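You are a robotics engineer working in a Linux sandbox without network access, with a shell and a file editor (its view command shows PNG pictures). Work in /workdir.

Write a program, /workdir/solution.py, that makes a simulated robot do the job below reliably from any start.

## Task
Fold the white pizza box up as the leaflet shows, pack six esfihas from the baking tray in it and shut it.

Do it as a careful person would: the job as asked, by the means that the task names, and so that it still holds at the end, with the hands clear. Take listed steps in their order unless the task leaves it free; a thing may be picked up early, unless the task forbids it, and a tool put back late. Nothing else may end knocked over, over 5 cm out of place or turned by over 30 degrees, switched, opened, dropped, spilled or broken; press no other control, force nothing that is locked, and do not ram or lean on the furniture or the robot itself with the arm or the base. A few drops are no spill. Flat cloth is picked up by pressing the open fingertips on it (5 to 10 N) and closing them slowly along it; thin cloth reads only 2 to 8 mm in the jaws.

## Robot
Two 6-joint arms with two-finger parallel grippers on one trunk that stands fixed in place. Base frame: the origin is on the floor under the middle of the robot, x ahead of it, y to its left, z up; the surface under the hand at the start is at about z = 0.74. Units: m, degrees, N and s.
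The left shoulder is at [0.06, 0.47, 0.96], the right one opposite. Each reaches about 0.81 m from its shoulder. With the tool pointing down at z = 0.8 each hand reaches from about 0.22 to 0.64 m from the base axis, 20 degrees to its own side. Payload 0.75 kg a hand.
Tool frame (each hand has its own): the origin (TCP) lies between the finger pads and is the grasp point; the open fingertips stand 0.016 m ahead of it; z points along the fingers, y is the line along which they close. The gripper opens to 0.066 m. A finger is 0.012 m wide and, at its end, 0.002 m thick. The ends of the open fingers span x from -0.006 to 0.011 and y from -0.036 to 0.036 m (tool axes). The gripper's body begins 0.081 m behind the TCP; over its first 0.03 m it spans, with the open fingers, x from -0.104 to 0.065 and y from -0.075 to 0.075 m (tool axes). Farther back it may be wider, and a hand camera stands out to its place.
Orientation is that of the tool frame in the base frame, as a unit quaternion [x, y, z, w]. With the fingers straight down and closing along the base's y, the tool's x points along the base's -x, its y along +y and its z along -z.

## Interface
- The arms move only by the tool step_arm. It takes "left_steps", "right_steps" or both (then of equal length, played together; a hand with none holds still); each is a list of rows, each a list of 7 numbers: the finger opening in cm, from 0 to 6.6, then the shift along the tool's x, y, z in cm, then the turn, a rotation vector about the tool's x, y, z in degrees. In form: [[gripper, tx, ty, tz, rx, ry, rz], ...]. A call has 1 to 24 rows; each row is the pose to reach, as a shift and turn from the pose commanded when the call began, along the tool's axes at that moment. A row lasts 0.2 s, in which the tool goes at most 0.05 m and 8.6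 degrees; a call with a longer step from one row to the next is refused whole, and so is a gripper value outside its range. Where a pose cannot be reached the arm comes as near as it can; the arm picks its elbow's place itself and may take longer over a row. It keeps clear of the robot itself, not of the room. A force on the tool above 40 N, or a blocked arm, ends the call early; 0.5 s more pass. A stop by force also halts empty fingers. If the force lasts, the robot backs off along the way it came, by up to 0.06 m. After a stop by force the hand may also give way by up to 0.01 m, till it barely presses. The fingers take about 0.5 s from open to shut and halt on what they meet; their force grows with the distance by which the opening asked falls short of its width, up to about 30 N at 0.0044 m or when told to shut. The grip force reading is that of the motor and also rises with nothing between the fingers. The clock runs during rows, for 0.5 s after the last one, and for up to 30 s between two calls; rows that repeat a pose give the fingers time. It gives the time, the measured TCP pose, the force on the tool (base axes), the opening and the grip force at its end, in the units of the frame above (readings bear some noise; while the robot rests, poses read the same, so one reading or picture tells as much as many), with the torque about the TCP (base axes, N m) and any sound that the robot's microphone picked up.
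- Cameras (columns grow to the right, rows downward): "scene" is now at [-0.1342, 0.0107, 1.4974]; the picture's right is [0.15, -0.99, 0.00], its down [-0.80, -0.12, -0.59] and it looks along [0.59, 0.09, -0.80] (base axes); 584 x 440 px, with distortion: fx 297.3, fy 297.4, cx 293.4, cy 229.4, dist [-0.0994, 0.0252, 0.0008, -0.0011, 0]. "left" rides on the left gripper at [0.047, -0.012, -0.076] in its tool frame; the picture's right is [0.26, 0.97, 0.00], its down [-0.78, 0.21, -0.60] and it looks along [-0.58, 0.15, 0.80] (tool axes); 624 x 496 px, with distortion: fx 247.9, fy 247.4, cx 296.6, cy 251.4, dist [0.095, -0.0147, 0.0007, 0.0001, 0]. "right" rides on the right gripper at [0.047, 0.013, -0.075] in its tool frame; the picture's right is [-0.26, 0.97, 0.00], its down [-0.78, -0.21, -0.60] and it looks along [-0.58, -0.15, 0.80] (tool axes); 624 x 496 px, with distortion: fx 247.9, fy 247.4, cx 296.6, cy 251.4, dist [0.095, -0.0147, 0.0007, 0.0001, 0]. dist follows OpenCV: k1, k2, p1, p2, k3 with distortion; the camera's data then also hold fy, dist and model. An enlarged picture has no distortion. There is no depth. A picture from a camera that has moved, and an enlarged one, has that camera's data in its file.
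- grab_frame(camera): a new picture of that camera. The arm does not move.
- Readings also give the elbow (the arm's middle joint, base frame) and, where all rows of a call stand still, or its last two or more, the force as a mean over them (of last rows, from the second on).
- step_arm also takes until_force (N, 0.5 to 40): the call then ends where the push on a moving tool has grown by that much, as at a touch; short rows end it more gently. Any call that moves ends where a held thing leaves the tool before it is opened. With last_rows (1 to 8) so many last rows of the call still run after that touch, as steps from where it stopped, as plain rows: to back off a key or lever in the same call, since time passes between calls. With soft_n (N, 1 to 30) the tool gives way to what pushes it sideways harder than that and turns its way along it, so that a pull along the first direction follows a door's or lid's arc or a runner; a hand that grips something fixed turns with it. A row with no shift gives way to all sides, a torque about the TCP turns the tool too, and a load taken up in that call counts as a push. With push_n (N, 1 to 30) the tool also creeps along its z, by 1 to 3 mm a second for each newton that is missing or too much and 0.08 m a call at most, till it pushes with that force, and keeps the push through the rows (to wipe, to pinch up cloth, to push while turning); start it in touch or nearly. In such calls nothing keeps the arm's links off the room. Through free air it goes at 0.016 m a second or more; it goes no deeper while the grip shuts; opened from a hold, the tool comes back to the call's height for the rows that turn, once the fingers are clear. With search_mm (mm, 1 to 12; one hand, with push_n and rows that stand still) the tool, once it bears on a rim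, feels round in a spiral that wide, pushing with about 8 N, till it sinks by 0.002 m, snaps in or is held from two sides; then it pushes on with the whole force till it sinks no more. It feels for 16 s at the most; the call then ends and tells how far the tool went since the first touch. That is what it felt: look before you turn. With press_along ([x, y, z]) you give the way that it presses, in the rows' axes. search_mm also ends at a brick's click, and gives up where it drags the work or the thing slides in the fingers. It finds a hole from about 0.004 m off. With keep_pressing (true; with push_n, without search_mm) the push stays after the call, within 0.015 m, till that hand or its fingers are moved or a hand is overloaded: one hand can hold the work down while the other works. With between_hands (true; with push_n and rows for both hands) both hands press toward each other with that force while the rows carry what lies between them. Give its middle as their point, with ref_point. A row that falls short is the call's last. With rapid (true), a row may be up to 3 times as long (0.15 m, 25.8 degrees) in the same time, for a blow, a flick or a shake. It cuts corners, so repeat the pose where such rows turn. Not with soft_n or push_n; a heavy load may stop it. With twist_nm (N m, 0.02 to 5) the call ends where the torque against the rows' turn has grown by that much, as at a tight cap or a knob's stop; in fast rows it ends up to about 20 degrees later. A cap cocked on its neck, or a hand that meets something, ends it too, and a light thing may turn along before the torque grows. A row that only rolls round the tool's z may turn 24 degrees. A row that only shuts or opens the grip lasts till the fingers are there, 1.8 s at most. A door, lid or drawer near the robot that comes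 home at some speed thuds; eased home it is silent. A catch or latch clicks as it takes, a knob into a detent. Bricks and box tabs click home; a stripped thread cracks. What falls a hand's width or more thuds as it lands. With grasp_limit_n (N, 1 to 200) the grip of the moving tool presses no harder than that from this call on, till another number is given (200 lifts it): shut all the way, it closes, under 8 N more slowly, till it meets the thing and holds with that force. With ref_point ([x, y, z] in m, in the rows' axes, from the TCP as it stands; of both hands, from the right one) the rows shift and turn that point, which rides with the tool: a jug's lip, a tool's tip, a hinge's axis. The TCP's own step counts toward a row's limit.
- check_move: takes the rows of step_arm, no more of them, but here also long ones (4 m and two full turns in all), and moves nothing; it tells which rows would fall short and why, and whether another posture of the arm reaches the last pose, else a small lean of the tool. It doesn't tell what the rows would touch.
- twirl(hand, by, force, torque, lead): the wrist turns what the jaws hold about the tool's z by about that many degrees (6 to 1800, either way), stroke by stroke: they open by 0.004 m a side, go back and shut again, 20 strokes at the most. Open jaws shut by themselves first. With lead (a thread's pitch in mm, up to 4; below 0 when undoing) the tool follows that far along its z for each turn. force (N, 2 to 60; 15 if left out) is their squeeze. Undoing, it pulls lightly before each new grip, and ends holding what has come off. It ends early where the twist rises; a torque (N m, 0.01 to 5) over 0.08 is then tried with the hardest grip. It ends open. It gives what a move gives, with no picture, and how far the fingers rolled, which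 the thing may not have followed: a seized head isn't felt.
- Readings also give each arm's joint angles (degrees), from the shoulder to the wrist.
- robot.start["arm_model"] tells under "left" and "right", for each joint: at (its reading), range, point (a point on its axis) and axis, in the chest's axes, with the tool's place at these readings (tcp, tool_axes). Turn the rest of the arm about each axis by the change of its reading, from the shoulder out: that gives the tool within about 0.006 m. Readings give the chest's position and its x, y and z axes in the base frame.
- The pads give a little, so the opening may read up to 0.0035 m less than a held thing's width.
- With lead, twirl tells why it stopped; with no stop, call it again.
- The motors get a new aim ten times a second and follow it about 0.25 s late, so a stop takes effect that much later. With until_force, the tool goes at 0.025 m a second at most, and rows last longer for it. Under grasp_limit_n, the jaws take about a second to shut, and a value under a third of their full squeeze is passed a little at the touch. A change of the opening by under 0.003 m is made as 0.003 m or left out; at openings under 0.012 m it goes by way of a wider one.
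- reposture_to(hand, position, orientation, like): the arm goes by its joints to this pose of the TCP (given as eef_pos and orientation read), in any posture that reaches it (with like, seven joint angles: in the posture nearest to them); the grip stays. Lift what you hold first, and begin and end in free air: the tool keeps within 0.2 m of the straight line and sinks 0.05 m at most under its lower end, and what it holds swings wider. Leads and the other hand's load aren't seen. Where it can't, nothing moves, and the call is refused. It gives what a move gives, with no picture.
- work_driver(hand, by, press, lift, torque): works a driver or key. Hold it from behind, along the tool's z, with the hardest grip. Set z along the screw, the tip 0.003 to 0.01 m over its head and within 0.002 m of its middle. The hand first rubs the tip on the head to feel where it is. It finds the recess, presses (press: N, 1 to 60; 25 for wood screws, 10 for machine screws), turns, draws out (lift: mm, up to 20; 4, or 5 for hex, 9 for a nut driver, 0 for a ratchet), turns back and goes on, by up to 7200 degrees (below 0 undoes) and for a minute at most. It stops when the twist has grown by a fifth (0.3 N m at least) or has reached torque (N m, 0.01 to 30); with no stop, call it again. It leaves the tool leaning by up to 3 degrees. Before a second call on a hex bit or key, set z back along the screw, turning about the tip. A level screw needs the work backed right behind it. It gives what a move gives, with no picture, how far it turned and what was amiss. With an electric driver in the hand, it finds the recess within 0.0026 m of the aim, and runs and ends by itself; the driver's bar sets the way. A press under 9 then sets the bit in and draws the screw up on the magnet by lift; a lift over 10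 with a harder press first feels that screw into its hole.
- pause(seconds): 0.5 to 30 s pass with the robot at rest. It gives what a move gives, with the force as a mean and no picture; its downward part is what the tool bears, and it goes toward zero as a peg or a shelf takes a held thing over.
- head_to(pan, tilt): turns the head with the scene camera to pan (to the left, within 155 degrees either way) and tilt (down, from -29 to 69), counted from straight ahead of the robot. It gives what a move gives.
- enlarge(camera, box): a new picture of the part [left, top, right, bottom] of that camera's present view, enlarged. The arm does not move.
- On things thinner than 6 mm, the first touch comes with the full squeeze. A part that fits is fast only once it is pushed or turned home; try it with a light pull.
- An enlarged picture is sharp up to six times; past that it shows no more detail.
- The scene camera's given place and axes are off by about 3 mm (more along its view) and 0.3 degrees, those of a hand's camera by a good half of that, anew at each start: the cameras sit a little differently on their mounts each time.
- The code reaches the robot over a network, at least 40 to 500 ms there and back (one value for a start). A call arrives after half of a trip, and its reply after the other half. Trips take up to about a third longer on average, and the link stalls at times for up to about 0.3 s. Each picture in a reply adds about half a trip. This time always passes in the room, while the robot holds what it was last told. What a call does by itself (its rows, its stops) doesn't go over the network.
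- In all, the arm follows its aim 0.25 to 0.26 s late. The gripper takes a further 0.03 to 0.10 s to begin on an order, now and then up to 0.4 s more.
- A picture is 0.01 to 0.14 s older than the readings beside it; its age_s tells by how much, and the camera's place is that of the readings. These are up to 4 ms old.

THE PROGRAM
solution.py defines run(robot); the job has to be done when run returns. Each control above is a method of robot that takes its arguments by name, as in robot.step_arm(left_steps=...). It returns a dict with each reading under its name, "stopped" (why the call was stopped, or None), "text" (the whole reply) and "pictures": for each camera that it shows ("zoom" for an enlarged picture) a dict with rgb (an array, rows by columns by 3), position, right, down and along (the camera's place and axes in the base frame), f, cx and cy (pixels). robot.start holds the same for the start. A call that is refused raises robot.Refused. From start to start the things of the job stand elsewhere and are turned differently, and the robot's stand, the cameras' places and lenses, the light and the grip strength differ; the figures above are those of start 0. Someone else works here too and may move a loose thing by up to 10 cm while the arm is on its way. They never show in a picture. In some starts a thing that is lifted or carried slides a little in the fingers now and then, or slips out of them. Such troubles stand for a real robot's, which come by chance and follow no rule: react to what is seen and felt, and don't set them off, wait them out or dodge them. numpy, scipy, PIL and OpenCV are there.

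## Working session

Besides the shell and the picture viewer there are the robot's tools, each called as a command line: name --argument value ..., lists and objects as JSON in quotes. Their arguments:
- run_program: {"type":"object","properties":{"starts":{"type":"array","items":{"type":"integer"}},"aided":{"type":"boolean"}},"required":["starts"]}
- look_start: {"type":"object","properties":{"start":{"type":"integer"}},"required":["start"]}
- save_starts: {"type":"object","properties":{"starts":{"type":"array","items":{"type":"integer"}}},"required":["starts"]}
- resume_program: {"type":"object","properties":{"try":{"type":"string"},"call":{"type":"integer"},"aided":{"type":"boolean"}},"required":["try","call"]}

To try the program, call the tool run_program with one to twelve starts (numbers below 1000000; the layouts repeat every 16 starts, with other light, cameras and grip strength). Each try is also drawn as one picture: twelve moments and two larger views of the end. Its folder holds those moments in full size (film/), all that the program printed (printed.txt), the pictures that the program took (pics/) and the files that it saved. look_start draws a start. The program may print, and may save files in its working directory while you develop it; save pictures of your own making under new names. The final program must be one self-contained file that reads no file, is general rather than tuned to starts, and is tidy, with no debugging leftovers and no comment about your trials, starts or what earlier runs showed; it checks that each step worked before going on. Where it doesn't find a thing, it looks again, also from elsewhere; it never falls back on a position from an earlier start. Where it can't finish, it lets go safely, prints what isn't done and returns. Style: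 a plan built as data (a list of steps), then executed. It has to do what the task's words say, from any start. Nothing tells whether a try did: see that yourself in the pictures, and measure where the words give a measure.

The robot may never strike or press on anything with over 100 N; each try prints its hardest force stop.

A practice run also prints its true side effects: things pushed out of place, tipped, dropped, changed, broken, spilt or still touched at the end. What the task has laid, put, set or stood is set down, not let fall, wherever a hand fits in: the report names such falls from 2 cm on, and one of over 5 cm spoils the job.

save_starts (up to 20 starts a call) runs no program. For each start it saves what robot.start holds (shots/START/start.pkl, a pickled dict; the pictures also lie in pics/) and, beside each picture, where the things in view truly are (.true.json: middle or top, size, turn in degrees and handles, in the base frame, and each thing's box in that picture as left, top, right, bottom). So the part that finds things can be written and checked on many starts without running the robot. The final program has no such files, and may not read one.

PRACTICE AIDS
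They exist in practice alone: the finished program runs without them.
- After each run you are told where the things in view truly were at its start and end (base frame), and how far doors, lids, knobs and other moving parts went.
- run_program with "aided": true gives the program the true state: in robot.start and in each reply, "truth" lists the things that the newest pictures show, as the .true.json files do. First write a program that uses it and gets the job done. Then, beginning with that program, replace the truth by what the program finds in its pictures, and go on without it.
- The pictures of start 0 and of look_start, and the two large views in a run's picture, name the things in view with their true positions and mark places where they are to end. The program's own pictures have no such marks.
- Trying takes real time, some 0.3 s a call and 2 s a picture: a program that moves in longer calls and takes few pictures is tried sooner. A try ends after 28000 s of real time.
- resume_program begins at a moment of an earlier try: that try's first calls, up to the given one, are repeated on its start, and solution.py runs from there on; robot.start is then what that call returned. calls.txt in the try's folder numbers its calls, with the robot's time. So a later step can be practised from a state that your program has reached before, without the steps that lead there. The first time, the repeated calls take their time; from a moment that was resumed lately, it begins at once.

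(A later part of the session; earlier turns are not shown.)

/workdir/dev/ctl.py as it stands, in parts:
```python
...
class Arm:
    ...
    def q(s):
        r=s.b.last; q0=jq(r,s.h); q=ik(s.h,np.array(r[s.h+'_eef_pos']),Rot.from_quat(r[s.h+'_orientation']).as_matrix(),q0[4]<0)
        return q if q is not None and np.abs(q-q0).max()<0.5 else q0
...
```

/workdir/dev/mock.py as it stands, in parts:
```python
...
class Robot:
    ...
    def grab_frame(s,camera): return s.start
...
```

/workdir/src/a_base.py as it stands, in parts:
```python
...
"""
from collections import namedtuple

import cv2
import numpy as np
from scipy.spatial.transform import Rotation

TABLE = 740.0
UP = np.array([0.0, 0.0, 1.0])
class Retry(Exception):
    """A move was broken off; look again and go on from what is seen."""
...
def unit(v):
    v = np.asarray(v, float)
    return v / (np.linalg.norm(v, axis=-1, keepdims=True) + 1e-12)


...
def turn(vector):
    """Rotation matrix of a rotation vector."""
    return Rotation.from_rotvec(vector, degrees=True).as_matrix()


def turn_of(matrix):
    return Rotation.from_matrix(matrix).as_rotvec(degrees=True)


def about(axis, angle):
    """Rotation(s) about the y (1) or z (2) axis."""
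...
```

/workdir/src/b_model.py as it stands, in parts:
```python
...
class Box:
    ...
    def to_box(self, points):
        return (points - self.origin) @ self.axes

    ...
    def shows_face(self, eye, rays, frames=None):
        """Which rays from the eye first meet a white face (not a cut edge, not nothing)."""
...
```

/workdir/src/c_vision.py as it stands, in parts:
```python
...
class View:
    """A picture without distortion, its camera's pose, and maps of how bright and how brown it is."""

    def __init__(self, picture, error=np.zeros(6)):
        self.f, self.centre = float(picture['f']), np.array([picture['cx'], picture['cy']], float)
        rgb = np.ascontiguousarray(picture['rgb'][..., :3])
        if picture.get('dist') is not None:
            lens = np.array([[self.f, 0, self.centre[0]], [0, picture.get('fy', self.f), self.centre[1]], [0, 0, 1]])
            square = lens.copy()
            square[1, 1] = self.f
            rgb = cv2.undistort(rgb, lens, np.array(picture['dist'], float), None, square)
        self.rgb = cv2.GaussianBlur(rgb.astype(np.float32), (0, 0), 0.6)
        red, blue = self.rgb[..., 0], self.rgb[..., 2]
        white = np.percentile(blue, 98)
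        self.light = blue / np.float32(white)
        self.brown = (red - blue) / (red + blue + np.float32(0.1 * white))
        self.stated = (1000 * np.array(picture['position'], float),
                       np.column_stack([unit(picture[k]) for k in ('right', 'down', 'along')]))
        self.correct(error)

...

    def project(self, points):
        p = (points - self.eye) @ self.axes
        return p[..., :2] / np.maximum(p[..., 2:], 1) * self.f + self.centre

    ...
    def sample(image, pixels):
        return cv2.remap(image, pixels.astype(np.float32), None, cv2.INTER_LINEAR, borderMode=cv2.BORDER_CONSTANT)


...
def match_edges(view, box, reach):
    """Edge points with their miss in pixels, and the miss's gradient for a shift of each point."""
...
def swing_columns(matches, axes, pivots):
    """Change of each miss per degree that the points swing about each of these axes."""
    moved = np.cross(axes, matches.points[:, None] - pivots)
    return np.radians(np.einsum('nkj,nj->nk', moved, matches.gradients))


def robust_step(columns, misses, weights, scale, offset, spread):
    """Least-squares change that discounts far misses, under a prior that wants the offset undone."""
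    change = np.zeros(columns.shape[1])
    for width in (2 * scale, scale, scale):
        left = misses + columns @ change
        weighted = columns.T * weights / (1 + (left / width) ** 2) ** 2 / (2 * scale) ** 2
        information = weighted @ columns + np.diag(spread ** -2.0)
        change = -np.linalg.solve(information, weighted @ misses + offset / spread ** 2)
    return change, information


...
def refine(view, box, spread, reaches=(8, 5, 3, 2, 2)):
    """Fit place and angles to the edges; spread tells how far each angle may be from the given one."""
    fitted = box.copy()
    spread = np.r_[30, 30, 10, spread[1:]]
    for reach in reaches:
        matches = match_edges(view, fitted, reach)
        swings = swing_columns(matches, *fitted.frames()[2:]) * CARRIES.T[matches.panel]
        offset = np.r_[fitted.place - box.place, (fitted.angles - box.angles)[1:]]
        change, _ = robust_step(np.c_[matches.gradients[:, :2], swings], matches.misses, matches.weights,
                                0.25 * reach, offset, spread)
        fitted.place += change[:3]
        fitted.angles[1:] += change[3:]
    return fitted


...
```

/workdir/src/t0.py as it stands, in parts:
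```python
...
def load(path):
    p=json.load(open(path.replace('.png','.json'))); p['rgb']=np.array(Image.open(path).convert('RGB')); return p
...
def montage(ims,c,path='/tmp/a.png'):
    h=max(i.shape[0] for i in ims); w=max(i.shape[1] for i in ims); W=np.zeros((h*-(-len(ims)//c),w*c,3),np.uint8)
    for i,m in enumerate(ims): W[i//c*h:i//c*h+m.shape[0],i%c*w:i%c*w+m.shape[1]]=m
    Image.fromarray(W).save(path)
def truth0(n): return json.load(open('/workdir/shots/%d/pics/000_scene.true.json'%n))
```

```bash
cd /workdir; cat src/t0.py src/t1.py; cat dev/fit0.py dev/cal0.py dev/e2.py; python -c "
import pickle
s=pickle.load(open('shots/6/start.pkl','rb'))
print([k for k in s]); print(s['text'][:1500]); print({k:(v if k!='rgb' else v.shape) for k,v in s['pictures']['left'].items()})"
```

```text
import sys,glob,json,time,pickle
for f in ('a_base','b_model','c_vision'): exec(open('/workdir/src/%s.py'%f).read())
from PIL import Image
np.set_printoptions(suppress=True,precision=1,linewidth=200)
def load(path):
    p=json.load(open(path.replace('.png','.json'))); p['rgb']=np.array(Image.open(path).convert('RGB')); return p
def draw(view,box,k=1):
    im=cv2.resize(np.clip(view.rgb,0,255).astype(np.uint8),None,fx=k,fy=k,interpolation=cv2.INTER_CUBIC); e=expected_edges(view,box); _,st,hid=edge_evidence(view,e,1.5)
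    for p,s,h in zip(e.pixels,st.max(1),hid): cv2.circle(im,tuple(np.round(((p+.5)*k-.5)*16).astype(int)),14,(0,255,0) if s>0.12 else (0,80,255) if h else (255,0,0),-1,cv2.LINE_AA,4)
    return im
def montage(ims,c,path='/tmp/a.png'):
    h=max(i.shape[0] for i in ims); w=max(i.shape[1] for i in ims); W=np.zeros((h*-(-len(ims)//c),w*c,3),np.uint8)
    for i,m in enumerate(ims): W[i//c*h:i//c*h+m.shape[0],i%c*w:i%c*w+m.shape[1]]=m
    Image.fromarray(W).save(path)
def truth0(n): return json.load(open('/workdir/shots/%d/pics/000_scene.true.json'%n))
exec(open('t0.py').read())
print(len(SLABS.points))
for n in range(16):
    v=View(load('/workdir/shots/%d/pics/000_scene.png'%n)); T=truth0(n); T=T if isinstance(T,list) else T['things']; b=[t for t in T if t['name']=='white pizza box'][0]
    t=time.time(); B=search_place(v,Box((400,220,0)),240,40,12); t1=time.time(); B=refine(v,B,np.full(15,.01),(5,3,2,2)); print(n,B.place,B.place-[b['centre'][0]*1000,b['centre'][1]*1000,b['yaw']],b['size'],np.array(edge_score(v,B)),round(t1-t,2),round(time.time()-t1,2))
from util import *
exec(open('lib0.py').read()); exec(open('kin.py').read())
from scipy.ndimage import map_coordinates,gaussian_filter
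half=[(0,-195.5),(39,-195.5),(40,-198.5),(71,-198.5),(72,-195.5),(95.5,-195.5),(98.5,-149.3),(101.3,-149.3),(101.3,-110),(103.5,-110),(103.5,-157.7),(131.5,-157.7),(141.5,-137),(141.5,-103),(143.3,-103),(143.3,103),(141.5,103),(141.5,133),(131.5,152.8),(103.5,152.8),(103.5,104),(100.5,104),(100.5,150),(97.5,150),(97.5,155.5),(104,157.5),(113,166),(123,178),(131.5,192.5),(131.5,330),(97.5,344),(97.5,350.5),(92.5,350.5),(80.5,385),(0,385)]
slot=[(37.5,-100.7),(37.5,-96),(73,-96),(73,-100.7),(37.5,-100.7)]
def samples():
    P=[];N=[]
    for poly in (half,slot):
      for a,b in zip(poly[:-1],poly[1:]):
        a=np.array(a);b=np.array(b);L=np.linalg.norm(b-a)
        if L<8: continue
        t=(b-a)/L;n=np.array([t[1],-t[0]])
        for s in np.linspace(2,L-2,max(2,int(L/4))):
            for m in (1,-1): P.append([*((a+t*s)*[m,1]),0]);N.append([*(n*[m,1]),0])
    return np.array(P)/1000,np.array(N)
P,N=samples()
def moved(p,x):
    R=Rot.from_rotvec(x[3:]).as_matrix(); q=dict(p); q['position']=p['position']+x[:3]
    for k in('right','down','along'): q[k]=R@p[k]
    return q
def fit(p,c,yaw,draw=None,x0=None):
    Rb=rot([0,0,1],yaw); X=P@Rb.T+[c[0],c[1],0.743]; Nw=N@Rb.T
    rgb=p['rgb'].astype(float); g=gaussian_filter(rgb[...,2],0.8); H,W=g.shape; wl=np.percentile(g,85)
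    sat=gaussian_filter(rgb[...,0]-rgb[...,2],1)/(gaussian_filter(rgb[...,0],1)+5)
    x=np.zeros(6) if x0 is None else x0.copy()
    for rng in (30,30,20,12,8,5,3,2,2):
        cam=moved(p,x); ok=(X-cam['position'])@cam['along']>0.03
        q=proj(cam,X); t=proj(cam,X+np.cross([0,0,1],Nw)*1e-3)-q; n=np.stack([t[:,1],-t[:,0]],1); n/=np.linalg.norm(n,axis=1)[:,None]; n*=np.sign(((proj(cam,X+Nw*1e-3)-q)*n).sum(1))[:,None]
        ok&=(q[:,0]>3)&(q[:,0]<W-4)&(q[:,1]>3)&(q[:,1]<H-4)
        d=(X-cam['position']); ok&=np.linalg.norm(d,axis=1)<2.2*(d@cam['along'])
        s=np.arange(-rng-1,rng+1.01,0.25); Q=q[:,None]+n[:,None]*s[None,:,None]
        I=map_coordinates(g,[Q[...,1],Q[...,0]],order=1,mode='nearest'); G=(I[:,:-4]-I[:,4:])/wl; j=G.argmax(1); off=s[j+2]; i=np.arange(len(j))
        e=q+n*off[:,None]; o=e+n*4; so=map_coordinates(sat,[o[:,1],o[:,0]],order=1,mode='nearest'); o2=e+n*10; go=map_coordinates(g,[o2[:,1],o2[:,0]],order=1,mode='nearest')/wl
        ok&=(G[i,j]>0.1)&((so>0.25)|(go>0.6))&(j>0)&(j<G.shape[1]-1)
        for it in range(4):
            f=lambda x:((proj(moved(p,x),X)-e)*n).sum(1)[ok]
            r=f(x); J=np.stack([(f(x+1e-5*k)-r)/1e-5 for k in np.eye(6)],1); w=1/(1+(r/(0.2*rng+0.1))**2)**2
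            L=np.diag(1/np.array([.01]*3+[.06]*3)**2)*(rng/2)**2
            x-=np.linalg.solve(J.T@(J*w[:,None])+L,J.T@(w*r)+L@x)
    if draw:
        im=p['rgb'].copy()
        for a,k in zip(proj(moved(p,x),X),ok):
            if abs(a).max()<1e4: cv2.circle(im,tuple(int(round(v)) for v in a),1,(0,255,0) if k else (255,0,0),-1)
        Image.fromarray(im).save(draw)
    return x,(np.abs(r)<1).sum(),ok.sum(),np.median(np.abs(r))
if __name__=='__main__':
    rec,T,am=pickle.load(open('../runs/004_start6/rec.pkl','rb')); np.set_printoptions(precision=1,suppress=True,linewidth=200)
    for i,(h,r,p,cmd) in enumerate(rec):
        q=jq(r,h); pf,Rf=fk(h,q); pr=np.array(r[h+'_eef_pos']); Rr=Rot.from_quat(r[h+'_orientation']).as_matrix()
        x,a,b,m=fit(p,[0.4127,0.1422],1.1,f'/tmp/f{i}.png'); R=Rot.from_rotvec(x[3:]).as_matrix(); pt=p['position']+x[:3]+R@(pr-p['position'])
        print(h,q,'fk',(pf-pr)*1000,'| dp',(pt-pr)*1000,'dw',np.degrees(x[3:]),a,b,round(m,2),'| qc-q',ik(h,*cmd)-q if ik(h,*cmd) is not None else None)
exec(open('fit0.py').read().split("if __name__")[0])
from scipy.optimize import least_squares
rec,T,am=pickle.load(open('../runs/004_start6/rec.pkl','rb')); np.set_printoptions(precision=1,suppress=True,linewidth=200)
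for hand in('left','right'):
    D=[]
    for i,(h,r,p,cmd) in enumerate(rec):
        if h!=hand: continue
        q=jq(r,h); pr=np.array(r[h+'_eef_pos']); Rr=Rot.from_quat(r[h+'_orientation']).as_matrix(); q=ik(h,pr,Rr)
        x,a,b,m=fit(p,[0.4127,0.1422],1.1); R=Rot.from_rotvec(x[3:]).as_matrix(); pt=p['position']+x[:3]+R@(pr-p['position'])
        D.append((q,pt,R@Rr))
    for name,mask in (('joints',[1]*6+[0]*9),('joints+tool',[1]*9+[0]*6),('j+tool+base',[1]*12+[0]*3),('j+tool+base+toolrot',[1]*15)):
        def res(x,pr=True):
            x=x*mask;o=[]
            for q,pt,Rt in D:
                p,R=fk(hand,q+x[:6]); p=p+R@x[6:9]/1000+x[9:12]/1000; R=R@Rot.from_rotvec(np.radians(x[12:15])).as_matrix()
                o+=[(p-pt)*1000,np.degrees(Rot.from_matrix(R@Rt.T).as_rotvec())*4]
            return np.concatenate(o+([x*0.1] if pr else []))
        s=least_squares(res,np.zeros(15)); r=res(s.x,False).reshape(-1,6)
        print(hand,name,s.x,'rms',np.sqrt((r**2).mean(0)))
def run(robot):
    b=Bot(robot); rng=np.random.default_rng(0); rec=[]
    b.goto('right',[0.3,-0.4,1.0],DOWN)
    for h in ('left','right'):
        sg=1 if h=='left' else -1
        if h=='right': b.goto('left',[0.3,0.5,1.0],DOWN)
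        for p,yaw,tilt in (([0.33,0.2*sg,0.86],-45*sg,0),([0.4,-0.1*sg,0.86],-60*sg,40),([0.3,0.35*sg,0.9],0,-20)):
            R=rot([0,0,1],yaw)@rot([0,1,0],-tilt)@DOWN; p=np.array(p); b.goto(h,p,R)
            def log(tag): rec.append((h,tag,b.cmd[h],b.pose(h),b.last[h+'_force'],b.last['clock']))
            log('goto')
            for ax in (2,0,1):
                for d in (4,8,12,16,12,8,4,0,-4,-8,-12,0):
                    e=np.zeros(3); e[ax]=d/1000*(2 if ax==2 else 1); b.move(h,p+e,hold=0); log('ax%d'%ax)
            b.move(h,p+[0,0,0.04],hold=0); log('up'); b.move(h,p+[0,0,0.04],hold=5); log('hold')
            b.move(h,p,hold=0); log('down'); b.move(h,p,hold=5); log('hold')
    pickle.dump(rec,open('rec.pkl','wb'))
['stopped', 'text', 'clock', 'left_eef_pos', 'left_orientation', 'left_force', 'left_moment', 'left_gripper_width', 'left_gripper_force', 'left_joint angles', 'left_elbow', 'right_eef_pos', 'right_orientation', 'right_force', 'right_moment', 'right_gripper_width', 'right_gripper_force', 'right_joint angles', 'right_elbow', 'chest position', 'chest axes', 'head pan, tilt', 'pictures', 'arm_model']
clock: 0.0
left_eef_pos: [0.3521, 0.0266, 1.0061]
left_orientation: [0.003, 1.0, 0.011, -0.007]
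left_force: [0.8, -1.2, 0.4]
left_moment: [0.01, -0.03, -0.06]
left_gripper_width: 0.066
left_gripper_force: 0.1
left_joint angles: [56.6, 40.9, 0.0, 37.9, 0.0, 102.6, 56.3]
left_elbow: [0.193, 0.2681, 1.1481]
right_eef_pos: [0.3343, -0.251, 1.0623]
right_orientation: [-0.002, 1.0, -0.006, -0.007]
right_force: [0.2, -0.5, 0.0]
right_moment: [0.0, 0.03, 0.07]
right_gripper_width: 0.066
right_gripper_force: 0.1
right_joint angles: [38.6, -0.9, 0.0, 90.7, 0.0, 91.3, 38.4]
right_elbow: [0.1029, -0.4359, 1.2611]
chest position: [-0.0001, -0.0, 0.9599]
chest axes: [[1.0, 0.0, 0.0], [0.0, 1.0, 0.0], [0.0, 0.0, 1.0]]
head pan, tilt: [-3.6, 44.5]
{'position': array([0.3056, 0.0125, 1.0817]), 'right': array([-0.2504,  0.9679,  0.0226]), 'down': array([0.7852, 0.1893, 0.5896]), 'along': array([ 0.5664,  0.1653, -0.8074]), 'f': 247.9, 'cx': 296.6, 'cy': 251.4, 'fy': 247.4, 'dist': array([ 0.095 , -0.0147,  0.0007,  0.0001,  0.    ]), 'model': 'radial', 'age_s': 0.105, 'rgb': (496, 624, 3)}
```

```bash
cd /workdir; grep -h -o "\['.*" runs/*/printed.txt | cut -c1-260 | sed 's/[0-9]\+/N/g' | sort | uniq -c | sort -rn | head -12; python - <<'P'
exec(open('/workdir/src/t0.py').read())
ims=[cv2.resize(load('/workdir/shots/%d/pics/000_scene.png'%n)['rgb'],None,fx=.75,fy=.75,interpolation=cv2.INTER_AREA) for n in range(16)]
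montage(ims,4)
for n in range(16):
    T=truth0(n); T=T if isinstance(T,list) else T['things']
    b=[t for t in T if t['name']=='white pizza box'][0]; print(n,b['centre'][2],sorted({t['name'] for t in T if 'pizza' not in t['name']}),end='; ')
P
```

```text
     16 ['stops so far: N, the hardest at N N']
     10 ['stopped in row N (left hand): the force on the tool passed its limit at N N (the readings are from after the stop); the commanded pose is now the m
      7 ['left hand out of reach, approached as far as the arm can: row N (row N: the arm would meet the other arm; short by N.N m and N.N degrees)', 'stops so far: N, the hardest at N N']
      4 ['white pizza box', 'esfiha', 'white pizza box inside', 'esfiha', 'esfiha', 'esfiha', 'esfiha', 'esfiha', 'baking tray', 'white pizza box inner wall', 'white pizza box wall top', 'white pizza box left front ear', 'white pizza box front wall', 'white pizza box 
      4 ['stopped in row N (left hand): the held thing left the tool; the commanded pose is now the measured one']
      1 ['white pizza box', 'esfiha', 'white pizza box inside', 'esfiha', 'esfiha', 'esfiha', 'esfiha', 'esfiha', 'white pizza box front wall', 'white pizza box left front ear', 'white pizza box wall top', 'white pizza box inner wall', 'white pizza box left side', 'wh
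      1 ['stops so far: N, the hardest at N N', 'stopped in row N (right hand): the force on the tool passed its limit at N N (the readings are from after the stop); the commanded pose is now the measured one']
      1 ['stops so far: N, the hardest at N N', 'stopped in row N (left hand): the force on the tool passed its limit at N N (the readings are from after the stop) (hand on the other arm); the commanded pose is now the measured one']
      1 ['stops so far: N, the hardest at N N', 'stopped in row N (left hand): the arm was blocked (hand on the other arm); the commanded pose is now the measured one']
      1 ['stopped', 'text', 'taken', 'truth', 'pictures']) ['white pizza box', 'esfiha', 'white pizza box inside', 'esfiha', 'esfiha', 'esfiha', 'esfiha', 'esfiha', 'white pizza box left front ear', 'white pizza box front wall', 'white pizza box wall top', 'white pizz
      1 ['stopped', 'text', 'left hand would fall short', 'truth', 'pictures']) left hand would fall short: row N (row N: the arm is stretched; short by N.N m and N.N degrees; no clear posture reaches the last pose from here)
      1 ['stopped', 'text', 'clock', 'left_eef_pos', 'left_orientation', 'left_force', 'left_moment', 'left_gripper_width', 'left_gripper_force', 'left_joint angles', 'left_elbow', 'right_eef_pos', 'right_orientation', 'right_force', 'right_moment', 'right_gripper_wid
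0 0.741 ['baking tray', 'esfiha']; 1 0.741 ['esfiha', 'leaflet']; 2 0.741 ['esfiha']; 3 0.741 ['baking tray', 'esfiha']; 4 0.741 ['baking tray', 'esfiha']; 5 0.741 ['baking tray', 'esfiha']; 6 0.741 ['baking tray', 'esfiha']; 7 0.741 ['baking tray', 'esfiha']; 8 0.741 ['esfiha']; 9 0.741 ['baking tray', 'esfiha']; 10 0.741 ['baking tray', 'esfiha']; 11 0.741 ['esfiha']; 12 0.741 ['baking tray', 'esfiha']; 13 0.741 ['baking tray', 'esfiha']; 14 0.741 ['baking tray', 'esfiha']; 15 0.741 ['baking tray', 'esfiha']; 
```

View /tmp/a.png

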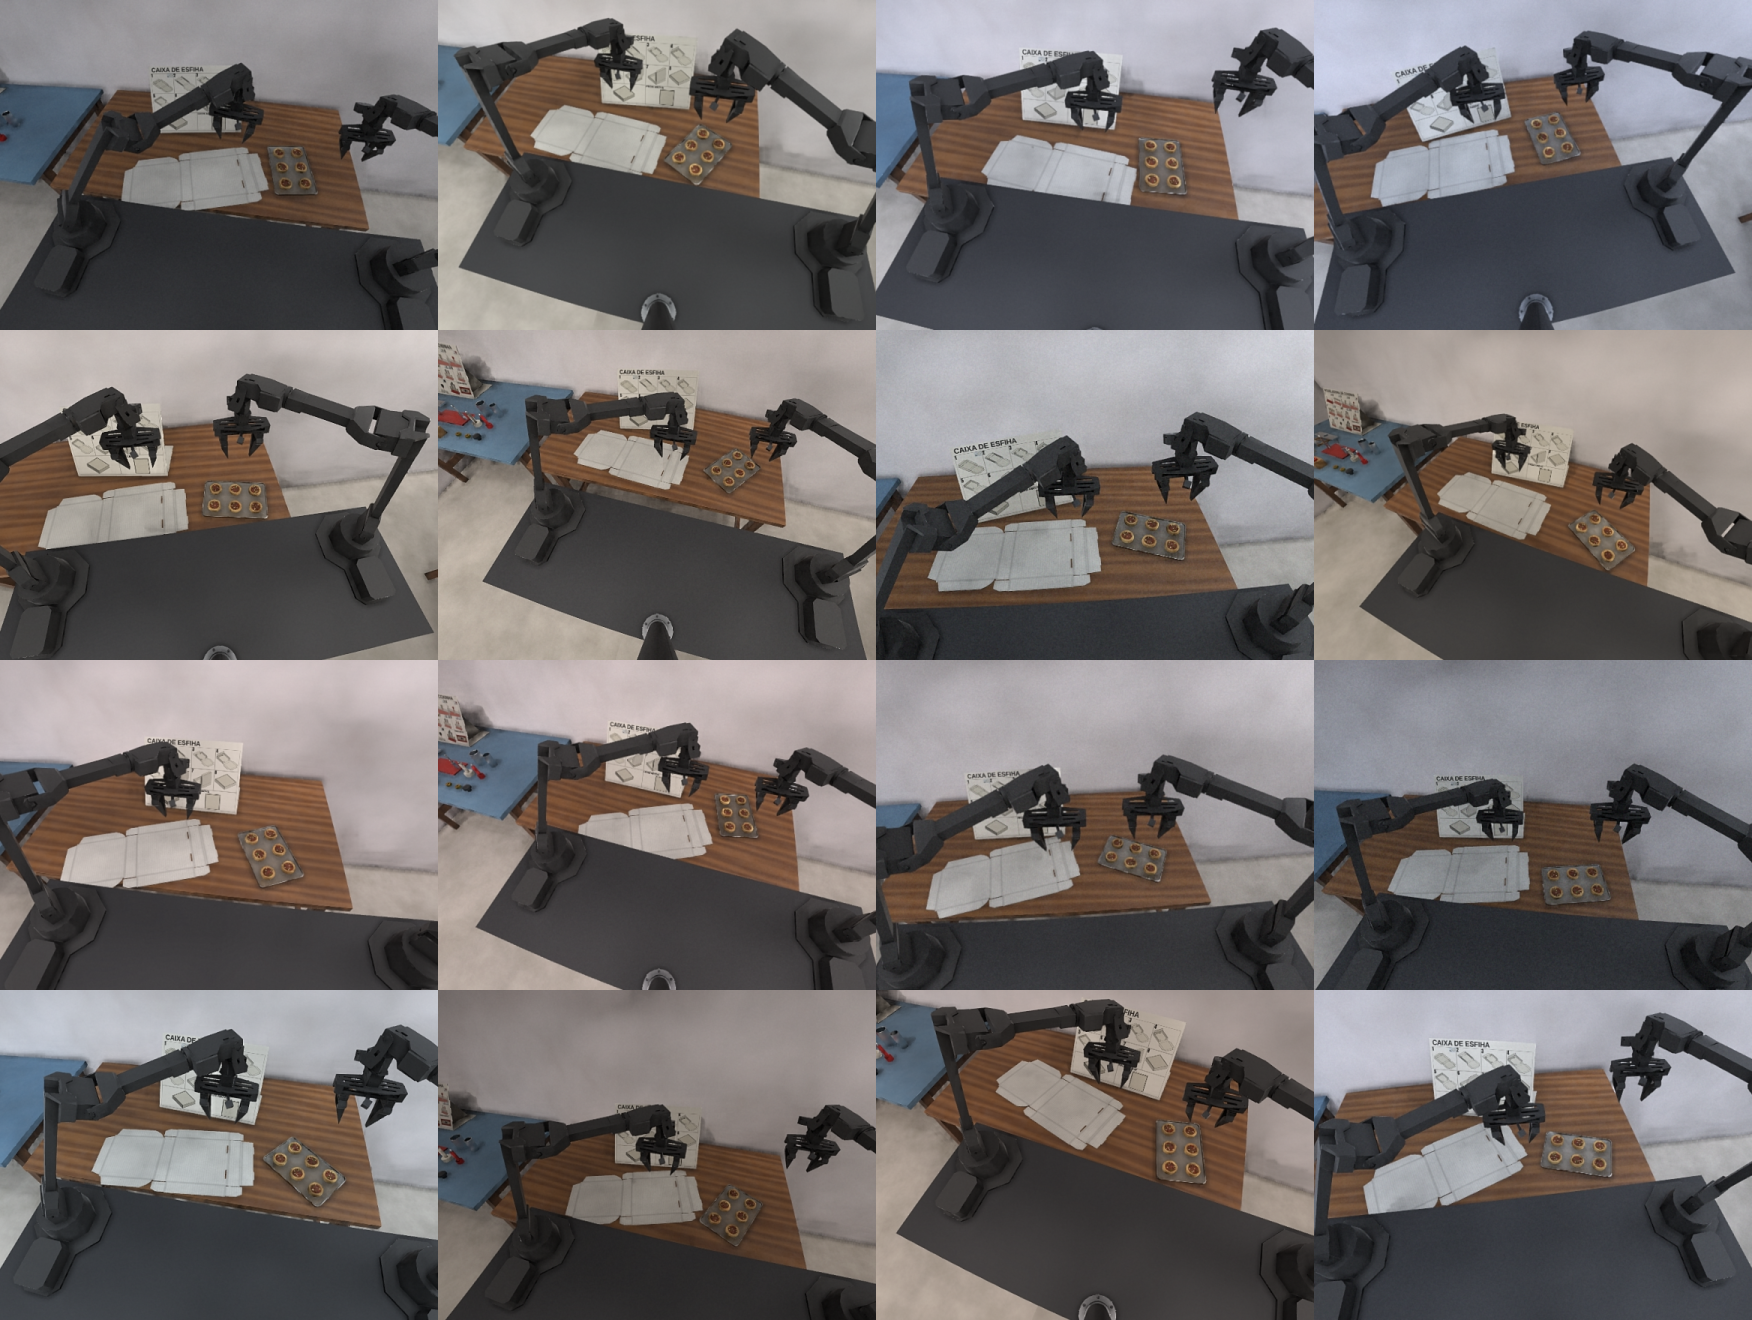

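```bash
cd /workdir; python - <<'P'
exec(open('/workdir/src/t0.py').read())
f=sorted(glob.glob('/workdir/runs/004_start6/pics/*left.png'))[:3]+['/workdir/shots/%d/pics/000_left.png'%n for n in (5,13)]+['/workdir/shots/3/pics/000_right.png']
montage([cv2.resize(load(x)['rgb'],None,fx=.7,fy=.7,interpolation=cv2.INTER_AREA) for x in f],3)
for n in range(16):
    s=load('/workdir/shots/%d/pics/000_scene.png'%n); l=load('/workdir/shots/%d/pics/000_left.png'%n); print(n,s['position'],round(s['f']),round(l['f']),l['rgb'].shape,end=' | ')
P
```

```text
0 [-0.1342, 0.0107, 1.4974] 297 248 (496, 624, 3) | 1 [-0.1435, 0.0135, 1.4878] 288 248 (496, 624, 3) | 2 [-0.138, 0.0108, 1.493] 309 248 (496, 624, 3) | 3 [-0.1427, -0.0121, 1.4882] 283 248 (496, 624, 3) | 4 [-0.1386, -0.01, 1.4922] 290 248 (496, 624, 3) | 5 [-0.1434, 0.0168, 1.4887] 254 248 (496, 624, 3) | 6 [-0.1236, -0.0053, 1.508] 348 248 (496, 624, 3) | 7 [-0.1357, 0.0285, 1.502] 262 248 (496, 624, 3) | 8 [-0.1299, 0.0092, 1.5029] 323 248 (496, 624, 3) | 9 [-0.1397, 0.0199, 1.4934] 269 248 (496, 624, 3) | 10 [-0.1261, -0.0052, 1.5085] 308 248 (496, 624, 3) | 11 [-0.1262, 0.0079, 1.5088] 286 248 (496, 624, 3) | 12 [-0.1356, 0.0127, 1.4963] 337 248 (496, 624, 3) | 13 [-0.1279, 0.0195, 1.5093] 277 248 (496, 624, 3) | 14 [-0.1469, 0.0232, 1.4873] 314 248 (496, 624, 3) | 15 [-0.1367, -0.009, 1.4941] 327 248 (496, 624, 3) | 
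```

View /tmp/a.png

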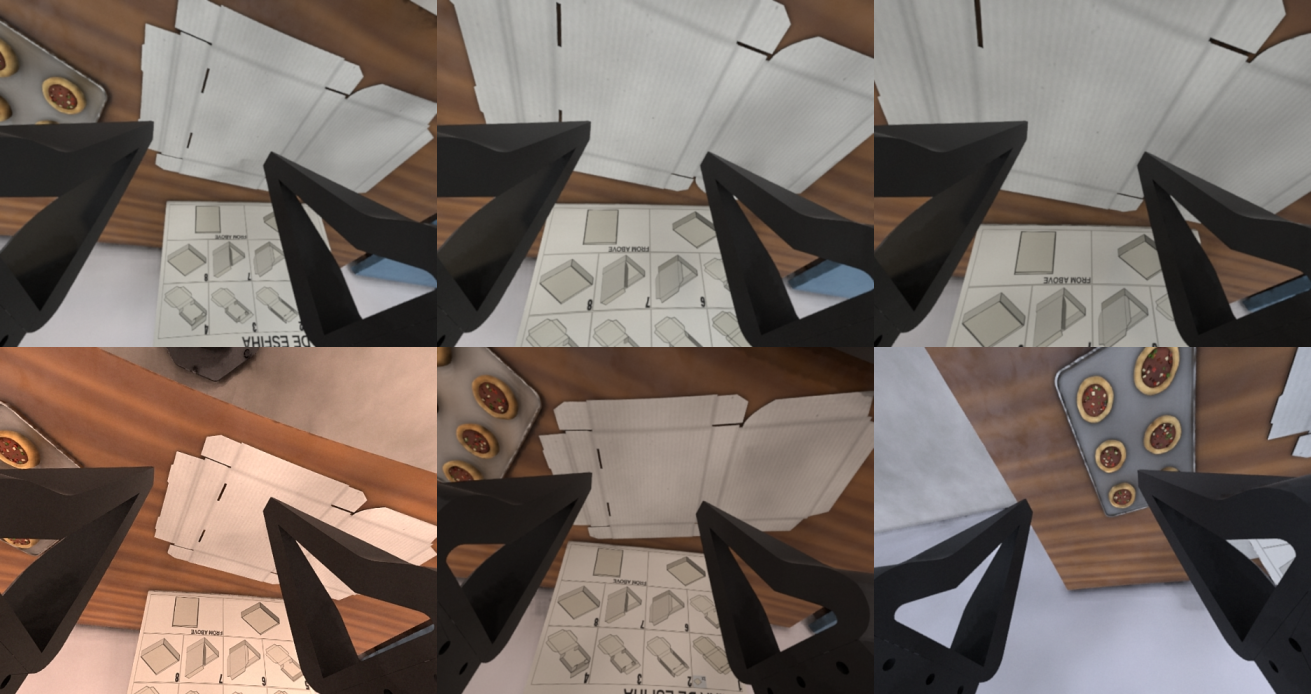

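```bash
cd /workdir/src; cat > d_arm.py <<'E'
# ---------------------------------------------------------------- the arms

SHOULDER = {'left': np.array([60.0, 470, 960]), 'right': np.array([60.0, -470, 960])}
SIGNS = {'left': np.array([-1.0, 1, 1, -1, 1, -1]), 'right': np.ones(6)}
UPPER_ARM, FOREARM, HAND = np.array([59.55, 0, 300]), 300.0, 199.7
LOWEST, HIGHEST = np.array([-175, -104, 25, -175, -105, -175]), np.array([175, 63, 178, 175, 126, 175])
STIFFNESS = np.array([43.0, 230, 220, 70, 35, 10])  # N m / rad
PARKED = np.array([-15.0, -40, 125, 0, 45, 0])
TIP, CAMERA, OPEN = np.array([3, 0, 13.5]), np.array([47.0, 0, -76]), 66.0
HULL = np.array([(0, 36, 13), (0, -36, 13), (0, 75, -81), (0, -75, -81), (0, 75, -111), (0, -75, -111),
                 (-104, 0, -90), (65, 0, -76), (40, 0, -200), (-40, 0, -200), (0, 40, -200), (0, -40, -200)]) - TIP
# Wrist postures: bent down, bent up, or with the whole arm in one upright plane.
BENT, FLIPPED, PLANAR = 1, -1, 0

Pose = namedtuple('Pose', 'point axes grip', defaults=[None])  # of the point between the fingertips


def forward(side, joints):
    """TCP and tool axes, and a point and the axis of each joint."""
    angles = np.moveaxis(joints * SIGNS[side], -1, 0)
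    R, point, pivots, hinges = np.eye(3), SHOULDER[side], [], []
    links = {1: UPPER_ARM, 2: UP * FOREARM, 5: UP * HAND}
    for k, axis in enumerate((2, 1, 1, 2, 1, 2)):
        R = R @ about(axis, angles[k])
        pivots.append(point)
        hinges.append(R[..., axis] * SIGNS[side][k])
        point = point + R @ links.get(k, np.zeros(3))
    return point, R, np.stack(np.broadcast_arrays(*pivots), -2), np.stack(hinges, -2)


def bearing(v):
    return np.degrees(np.arctan2(v[..., 1], v[..., 0]))


def arccos(x):
    return np.degrees(np.arccos(np.clip(x, -1, 1)))


def inverse(side, tcp, axes, posture):
    """Joint angles for a tool pose; out of reach, those of the stretched arm."""
    wrist = tcp - axes[..., 2] * HAND - SHOULDER[side]
    waist, reach, upper = bearing(wrist), np.linalg.norm(wrist, axis=-1), np.linalg.norm(UPPER_ARM)
    slope, crook = arccos(wrist[..., 2] / reach), arccos(UPPER_ARM[2] / upper)
    shoulder = slope - crook - arccos((upper ** 2 + reach ** 2 - FOREARM ** 2) / (2 * upper * reach))
    fore = slope + arccos((FOREARM ** 2 + reach ** 2 - upper ** 2) / (2 * FOREARM * reach))
    M = about(1, -fore) @ about(2, -waist) @ axes
    if posture == PLANAR:
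        hand = 0 * waist, bearing(M[..., [2, 0], 2]), 0 * waist
    else:
        hand = (bearing(posture * M[..., 2]), posture * arccos(M[..., 2, 2]),
                bearing(posture * M[..., 2, :] * [-1, 1, 1]))
    return np.stack([waist, shoulder, fore - shoulder, *hand], -1) * SIGNS[side]


def sag_and_friction(side, joints):
    """How far each joint sags under the arm's weight, and how far it trails a move."""
    _, R, pivots, hinges = forward(side, joints)
    shoulder, elbow, wrist = pivots[[0, 2, 3]]
    load = np.zeros(6)
    for centre, mass, last in ((0.35 * shoulder + 0.65 * elbow, 0.8, 1), ((elbow + wrist) / 2, 0.95, 2),
                               (wrist + 90 * R[:, 2], 0.75, 5)):
        load += mass * 9.81e-3 * (np.cross(centre - pivots, -UP) * hinges).sum(1) * (np.arange(6) <= last)
    return (load * [0, 0.155, 0.145, 0.5, 0.8, 0],
            [0.33, 0.1, 0.43, 0.12, 0.13, 0.3] + abs(load) * [0, 0.08, 0, 0, 0.07, 0])


def stack(poses):
    return np.array([p.point for p in poses]), np.array([p.axes for p in poses])


def hull_of(points, axes):
    return points[..., None, :] + HULL @ np.swapaxes(axes, -1, -2)


class Arm:
    """One arm, commanded in true poses: it allows for its measured errors, sag, friction and softness."""

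    def __init__(self, cell, side):
        self.cell, self.side = cell, side
        self.error = np.zeros(15)  # joint offsets, shoulder shift, camera shift and turn
        self.posture, self.drift = BENT, np.zeros(6)
        self.sent, self.grip, self.goal = self.joints(), self.width, self.pose()

    def read(self, name):
        return self.cell.reply[self.side + '_' + name]

    @property
    def width(self):
        return 1000 * self.read('gripper_width')

    def joints(self):
        """The joint readings, made finer by the pose reading."""
        rough = np.delete(self.read('joint angles'), 2)
        fine = inverse(self.side, 1000 * np.array(self.read('eef_pos')),
                       Rotation.from_quat(self.read('orientation')).as_matrix(), BENT if rough[4] >= 0 else FLIPPED)
        return fine if abs(fine - rough).max() < 0.5 else rough

    def pose(self, joints=None):
        tcp, axes = forward(self.side, (self.joints() if joints is None else joints) + self.error[:6])[:2]
        return Pose(tcp + axes @ TIP + self.error[6:9], axes)

    def solve(self, points, axes, posture):
        points = points - self.error[6:9]
        if posture == PLANAR:
            axes = about(2, bearing(points - SHOULDER[self.side])) @ about(1, arccos(axes[..., 2, 2]))
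        return inverse(self.side, points - axes @ TIP, axes, posture) - self.error[:6]

    def slanted(self, point, tilt, grip=None):
        """The planar pose with the fingers tilted away from the shoulder."""
        azimuth = bearing(point - self.error[6:9] - SHOULDER[self.side])
        return Pose(point, about(2, azimuth) @ about(1, 180 - tilt), grip)

    def margin(self, points, axes, posture):
        """The least room along a path: degrees to the joints' limits, millimetres to things around."""
        joints = np.unwrap(self.solve(points, axes, posture), period=360, axis=-2)
        room = np.minimum(joints - LOWEST, HIGHEST - joints).min(-1)
        if posture != PLANAR:
            room = np.minimum(room, abs(joints[..., 4]) - 12)
        return np.minimum(room, self.cell.room.for_hand(points, axes)).min(-1)

    def send(self, aims, grips, **options):
        """Play joint aims and openings as rows."""
        rows, joints, grip = [], self.sent, self.grip
        for aim, opening in zip(aims, grips):
            (p0, R0), (p1, R1) = forward(self.side, joints)[:2], forward(self.side, aim)[:2]
            count = int(max(np.linalg.norm(p1 - p0) / 44, np.linalg.norm(turn_of(R0.T @ R1)) / 8)) + 1
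            rows += [[joints + (aim - joints) * k / count, grip + (opening - grip) * k / count]
                     for k in range(1, count + 1)]
            joints, grip = aim, opening
        # The gripper makes no change under 3 mm, so small ones are gathered.
        grip, last, way = self.grip, 0, 0
        for index, row in enumerate(rows):
            if abs(row[1] - grip) > 3.05:
                grip, last, way = row[1], index, np.sign(row[1] - grip)
            row[1] = grip
        if (grips[-1] - grip) * way > 0:
            for row in rows[last:]:
                row[1] = grips[-1]
        while rows:
            p0, R0 = forward(self.side, self.sent)[:2]
            played = []
            for joints, grip in rows[:24]:
                p, R = forward(self.side, joints)[:2]
                played.append(np.r_[np.clip(grip, 0, OPEN) / 10, (p - p0) @ R0 / 10, turn_of(R0.T @ R)].tolist())
            reply = self.cell.call('step_arm', **{self.side + '_steps': played}, **options)
            stop = reply['stopped'] or ('out of reach' if 'out of reach' in reply['text'] else '')
            count = int(re.search(r'row (\d+)', stop + ' row 24').group(1))
            self.sent, self.grip = rows[:count][-1]
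            rows = rows[count:] or rows[-1:] * bool(stop)
            if stop:
                self.sent = self.joints()
                if 'left the tool' not in stop:
                    self.goal = self.pose()
                    raise Retry(stop)

    def path(self, poses, push=0.0, step=12, swing=5, **options):
        """Follow poses in straight lines, pushing down (or along a vector) with that many newtons."""
        force = -UP * push if np.isscalar(push) else push
        point, axes, grip = self.goal.point, self.goal.axes, self.grip
        targets, grips = [], [grip]
        for pose in poses:
            spin, opening = turn_of(axes.T @ pose.axes), grip if pose.grip is None else pose.grip
            count = int(max(np.linalg.norm(pose.point - point) / step, np.linalg.norm(spin) / swing, 1e-3) + 0.999)
            for t in np.arange(1, count + 1) / count:
                targets.append(self.solve(point + (pose.point - point) * t, axes @ turn(spin * t), self.posture))
                grips.append(grip + (opening - grip) * t)
            point, axes, grip = pose.point, pose.axes, opening
        before, aims = self.joints(), []
        if abs(np.diff([before] + targets, axis=0)).max() > 60 or min(q[2] for q in targets) < 15:
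            raise Retry('out of reach')
        for target in targets:
            sag, friction = sag_and_friction(self.side, target)
            tcp, R, pivots, hinges = forward(self.side, target)
            give = np.degrees(np.cross(tcp + R @ TIP - pivots, force) * hinges).sum(1) / 1000 / STIFFNESS
            self.drift = np.clip(self.drift + 2 * np.clip((target - before) / 0.08, -1, 1), -1, 1)
            if not aims:
                aims.append(before - sag + 0.8 * friction * self.drift + give)
            aims.append(target - sag + friction * self.drift + give)
            before = target
        self.goal = Pose(point, axes)
        self.send(aims, grips, **options)

    def move(self, point, push=0.0, **options):
        self.path([Pose(point, self.goal.axes)], push, **options)

    def fingers(self, opening, **options):
        self.send([self.sent], [opening], **options)

    def settle(self):
        """Take up what is left between the hand and its goal."""
        for _ in range(3):
            if np.linalg.norm(self.pose().point - self.goal.point) < 1:
                return
            target = self.solve(self.goal.point, self.goal.axes, self.posture)
            miss, (sag, friction) = target - self.joints(), sag_and_friction(self.side, target)
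            way = np.sign(miss) * (abs(miss) > 0.05)
            aim = np.where(way * self.drift > 0.9, self.sent + miss, target - sag + friction * way)
            self.drift = np.where(way == 0, self.drift, way)
            self.send([np.where(way == 0, self.sent, aim)], [self.grip])

    def touch(self, pose, push):
        """Come down on a surface; returns how much higher it lies than the pose."""
        self.path([pose._replace(point=pose.point + 8 * UP)])
        self.settle()
        self.move(pose.point - 4 * UP, push, step=4)
        higher = self.pose().point[2] - pose.point[2] - 1
        self.goal = Pose(pose.point + higher * UP, pose.axes)
        return higher

    def raised(self, joints, height):
        """These joints with the shoulder swung back until the hand is above that height."""
        tries = joints - np.outer(np.arange(0, 60, 1.5), [0, 1, 0, 0, 0, 0])
        lowest = hull_of(*self.pose(tries)[:2])[..., 2].min(-1)
        return tries[np.minimum(lowest, TABLE + height).argmax()]

    def swing_to(self, joints, grip=None):
        self.goal, self.drift = self.pose(joints), np.zeros(6)
        if abs(joints - self.joints()).max() > 1.5 or grip is not None and abs(grip - self.grip) > 3:
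            self.send([joints - sag_and_friction(self.side, joints)[0]], [self.grip if grip is None else grip])

    def reposture(self, start, end, depth=0):
        aim = end - sag_and_friction(self.side, end)[0]
        tcp, axes = forward(self.side, aim)[:2]
        try:
            reply = self.cell.call('reposture_to', hand=self.side, position=(tcp / 1000).tolist(),
                                   orientation=Rotation.from_matrix(axes).as_quat().tolist(),
                                   like=np.insert(aim, 2, 0).tolist())
        except self.cell.robot.Refused as refusal:
            if depth > 2:
                raise Retry(str(refusal))
            self.reposture(start, (start + end) / 2, depth + 1)
            return self.reposture((start + end) / 2, end, depth + 1)
        self.sent = self.joints() if reply['stopped'] else aim
        if reply['stopped']:
            raise Retry(reply['stopped'])

    def travel(self, target, grip=None):
        """Rise clear of everything, cross over and come down on these joint angles."""
        for height in (130, 200, 280, 360):
            start, end = self.raised(self.joints(), height), self.raised(target, height)
            points, axes = self.pose(np.linspace(start, end, 16))[:2]
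            if hull_of(points, axes)[..., 2].min() > TABLE + 105 and self.cell.room.for_hand(points, axes).min() > 0:
                break
        self.swing_to(start)
        self.reposture(start, end)
        self.swing_to(target, grip)

    def go(self, pose, posture):
        self.posture = posture
        self.travel(self.solve(pose.point, pose.axes, posture), pose.grip)

    def park(self):
        self.travel(PARKED, OPEN)

    def let_go(self):
        """Open the fingers a little and draw them out."""
        self.fingers(min(OPEN, self.width + 12), grasp_limit_n=200)
        self.goal = self.pose()
        if self.goal.point[2] < TABLE + 80:
            self.move(self.goal.point + 10 * UP - 45 * self.goal.axes[:, 2])

    def view(self):
        view = View(self.cell.robot.grab_frame(camera=self.side)['pictures'][self.side])
        view.joints = self.joints()
        self.place_camera(view)
        return view

    def place_camera(self, view):
        (p0, R0), (p1, R1) = (forward(self.side, view.joints + k * self.error[:6])[:2] for k in (0, 1))
        view.eye = p1 + self.error[6:9] + R1 @ ((view.stated[0] - p0) @ R0 + self.error[9:12])
        view.axes = R1 @ turn(self.error[12:]) @ R0.T @ view.stated[1]

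    def viewpoints(self, target, distance, tilts):
        """Poses and postures that have the target in the part of the picture that the fingers leave free."""
        for azimuth, tilt, posture in product(range(0, 360, 30), tilts, (BENT, FLIPPED)):
            axes = about(2, azimuth) @ about(1, 180 - tilt)
            point = target + axes @ (TIP - CAMERA - distance * about(1, -14)[:, 2])
            if self.margin(point[None], axes[None], posture) > 3 and point[2] > TABLE + 90:
                yield Pose(point, axes, OPEN), posture

    def fit(self, box, views, reaches):
        """Fit the arm's errors to its pictures of the box; the last picture may be far off."""
        spread = np.array([2, 1.5, 1.5, 3, 3, 3, 8, 8, 4, 2, 2, 2, 0.3, 0.3, 0.3])
        for reach in reaches:
            parts = []
            for view in views:
                width = reach if view is views[-1] else min(reach, 3)
                self.place_camera(view)
                matches = match_edges(view, box, width)
                _, axes, pivots, hinges = forward(self.side, view.joints + self.error[:6])
                columns = -np.c_[swing_columns(matches, hinges, pivots + self.error[6:9]), matches.gradients,
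                                 matches.gradients @ axes, swing_columns(matches, axes.T, view.eye)]
                parts.append((columns * 4 / width, matches.misses * 4 / width, matches.weights))
            self.error += robust_step(*map(np.concatenate, zip(*parts)), 1, self.error, spread)
        self.place_camera(views[-1])


E
cat > e_room.py <<'E'
# ---------------------------------------------------------------- the room

GRID = np.stack(np.meshgrid(np.arange(0, 1000, 5.0), np.arange(-700, 1200, 5.0), [TABLE], indexing='ij'), -1)[:, :, 0]


def distance_from(mask):
    """Distance from a region of the grid, below zero inside it."""
    return 5 * (ndimage.distance_transform_edt(~mask) - ndimage.distance_transform_edt(mask))


def convex(mask):
    corners = cv2.convexHull(np.argwhere(mask)[:, ::-1].astype(np.int32))
    return cv2.fillConvexPoly(np.zeros(mask.shape, np.uint8), corners, 1) > 0


def main_part(mask, weights):
    """The connected part of a mask that holds the most weight."""
    labels, count = ndimage.label(mask)
    totals = ndimage.sum(weights, labels, range(1, count + 1))
    if not np.any(totals):
        raise Retry('the table, the leaflet or the tray is not seen')
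    return labels == 1 + np.argmax(totals)


class Room:
    """How far each spot on the table's level is from the table's edge, the leaflet and the tray."""

    def __init__(self):
        self.edge = self.tray = np.full(GRID.shape[:2], 999.0)
        self.leaflet = 520 - GRID[..., 0]

    def survey(self, view, box, esfihas):
        pixels = view.project(GRID)
        light, brown = view.sample(view.light, pixels), view.sample(view.brown, pixels)
        card = box.shows_face(view.eye, (GRID - view.eye).reshape(-1, 3)).reshape(light.shape)
        card = ndimage.binary_dilation(card, iterations=3)
        bare = ndimage.binary_opening((brown > 0.18) | card, iterations=3)
        table = convex(main_part(bare, card))
        things = ndimage.binary_opening(table & ~((brown > 0.18) | card), iterations=2)
        food = np.zeros_like(table)
        for esfiha in esfihas:
            food |= np.linalg.norm((GRID - esfiha)[..., :2], axis=-1) < 45
        self.edge = -distance_from(table) - 10
        self.tray = distance_from(convex(main_part(things & (distance_from(food) < 60) | food, food)))
        self.leaflet = distance_from(convex(main_part(things & (self.tray > 0), (light > 0.55) & (self.edge > 0))))

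    @staticmethod
    def at(field, points):
        index = np.clip(np.round((points - GRID[0, 0])[..., :2] / 5).astype(int), 0, np.array(field.shape) - 1)
        return field[index[..., 0], index[..., 1]]

    def for_hand(self, points, axes):
        """The hand's room from the robot's platform and the leaflet, and a fingertip's from the table's edge."""
        hull = hull_of(points, axes)
        height = hull[..., 2] - TABLE
        platform = np.maximum(hull[..., 0] - 195, height - 118)
        leaflet = np.maximum(self.at(self.leaflet, hull) + 0.2 * height - 15, height - 290)
        footing = np.maximum(self.at(self.edge, hull), 3 * (height - 8))
        return np.minimum.reduce([platform, leaflet, footing]).min(-1)

    def for_box(self, box, places):
        """The box's room at each of these places."""
        def placed(points):
            return np.c_[places[:, :2], 0 * places[:, 0]][:, None] + points @ about(2, -places[:, 2])

        outline = box.to_box(box.rim())[::12]
        rim, middles = placed(outline), placed(np.array([(0, 0, 0), (0, 250, 0)], float))
        platform = np.where(outline[:, 2] > 20, rim[..., 0] - 175, 999)
        clear = np.minimum.reduce([self.at(self.leaflet, rim) - 10, self.at(self.tray, rim) - 5, platform])
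        return np.minimum(clear.min(-1), (self.at(self.edge, middles) - [45, 10]).min(-1))


E
python - <<'P'
import re
s=open('a_base.py').read()
s=s.replace("from collections import namedtuple\n\nimport cv2\nimport numpy as np\n","import re\nfrom collections import namedtuple\nfrom itertools import product\n\nimport cv2\nimport numpy as np\nfrom scipy import ndimage\n")
open('a_base.py','w').write(s)
s=open('c_vision.py').read()
s=s.replace("def __init__(self, picture, error=np.zeros(6)):","def __init__(self, picture):")
a=s.index("        red, blue = self.rgb"); b=s.index("    def project(")
s=s[:a]+'''        whitest = self.rgb[..., 2] > np.percentile(self.rgb[..., 2], 95)
        self.rgb /= self.rgb[whitest].mean(0)
        red, self.light = self.rgb[..., 0], np.ascontiguousarray(self.rgb[..., 2])
        self.brown = (red - self.light) / (red + self.light + np.float32(0.1))
        self.stated = self.eye, self.axes = (1000 * np.array(picture['position'], float),
                                             np.column_stack([unit(picture[k]) for k in ('right', 'down', 'along')]))

'''+s[b:]
s=s.replace("        information = weighted @ columns + np.diag(spread ** -2.0)\n        change = -np.linalg.solve(information, weighted @ misses + offset / spread ** 2)\n    return change, information","        change = -np.linalg.solve(weighted @ columns + np.diag(spread ** -2.0), weighted @ misses + offset / spread ** 2)\n    return change")
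s=s.replace("""        change, _ = robust_step(np.c_[matches.gradients[:, :2], swings], matches.misses, matches.weights,
                                0.25""","""        change = robust_step(np.c_[matches.gradients[:, :2], swings], matches.misses, matches.weights,
                             0.25""")
open('c_vision.py','w').write(s)
s=open('t0.py').read()
s=s.replace("for f in ('a_base','b_model','c_vision'): exec(open('/workdir/src/%s.py'%f).read())","for f in sorted(glob.glob('/workdir/src/[a-r]_*.py')): exec(compile(open(f).read(),f,'exec'))").replace("np.clip(view.rgb,0,255)","np.clip(view.rgb*220,0,255)")
open('t0.py','w').write(s)
P
python - <<'P'
exec(open('/workdir/src/t0.py').read())
ims=[]
for n in (0,5,11,13):
    p=load('/workdir/shots/%d/pics/000_scene.png'%n); v=View(p); T=truth0(n); T=T if isinstance(T,list) else T['things']
    E=np.array([t['centre'] for t in T if t['name']=='esfiha'])*1000; c=v.project(E.mean(0)).astype(int)
    ims.append(cv2.resize(np.clip(v.rgb[c[1]-40:c[1]+40,c[0]-55:c[0]+55]*220,0,255).astype(np.uint8),None,fx=3,fy=3,interpolation=cv2.INTER_CUBIC))
    print([t for t in T if t['name']=='esfiha'][0] if n==0 else '')
    for dx in (0,10,20,38): print(dx,(v.sample(v.rgb,v.project(E+[0,dx,6])[None])[0].mean(0)*100),end=' ')
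for n in (3,6,9,10):
    v=View(load('/workdir/shots/%d/pics/000_right.png'%n)); ims.append(cv2.resize(np.clip(v.rgb*220,0,255).astype(np.uint8),(330,262),interpolation=cv2.INTER_AREA))
montage(ims,4)
P
```

```text
{'name': 'esfiha', 'centre': [0.389, -0.18, 0.753], 'size': [0.052, 0.051, 0.018], 'yaw': -81.0, 'tilt': 0, 'foot_top_z': [0.744, 0.762], 'box': [372, 237, 389, 253]}
0 [46.6 30.1 21.7] 10 [47.2 32.5 23.6] 20 [52.5 37.8 24.3] 38 [49.7 47.5 43.4] 
0 [47.7 29.7 20.8] 10 [48.3 32.4 21.5] 20 [62.  48.5 32.6] 38 [50.7 48.5 44.6] 
0 [49.7 32.4 24.2] 10 [46.6 27.9 20. ] 20 [66.1 51.  34.7] 38 [56.9 55.2 51.6] 
0 [44.4 27.8 20. ] 10 [41.6 25.7 17. ] 20 [58.6 45.4 30.1] 38 [46.6 44.  39.9] 
```

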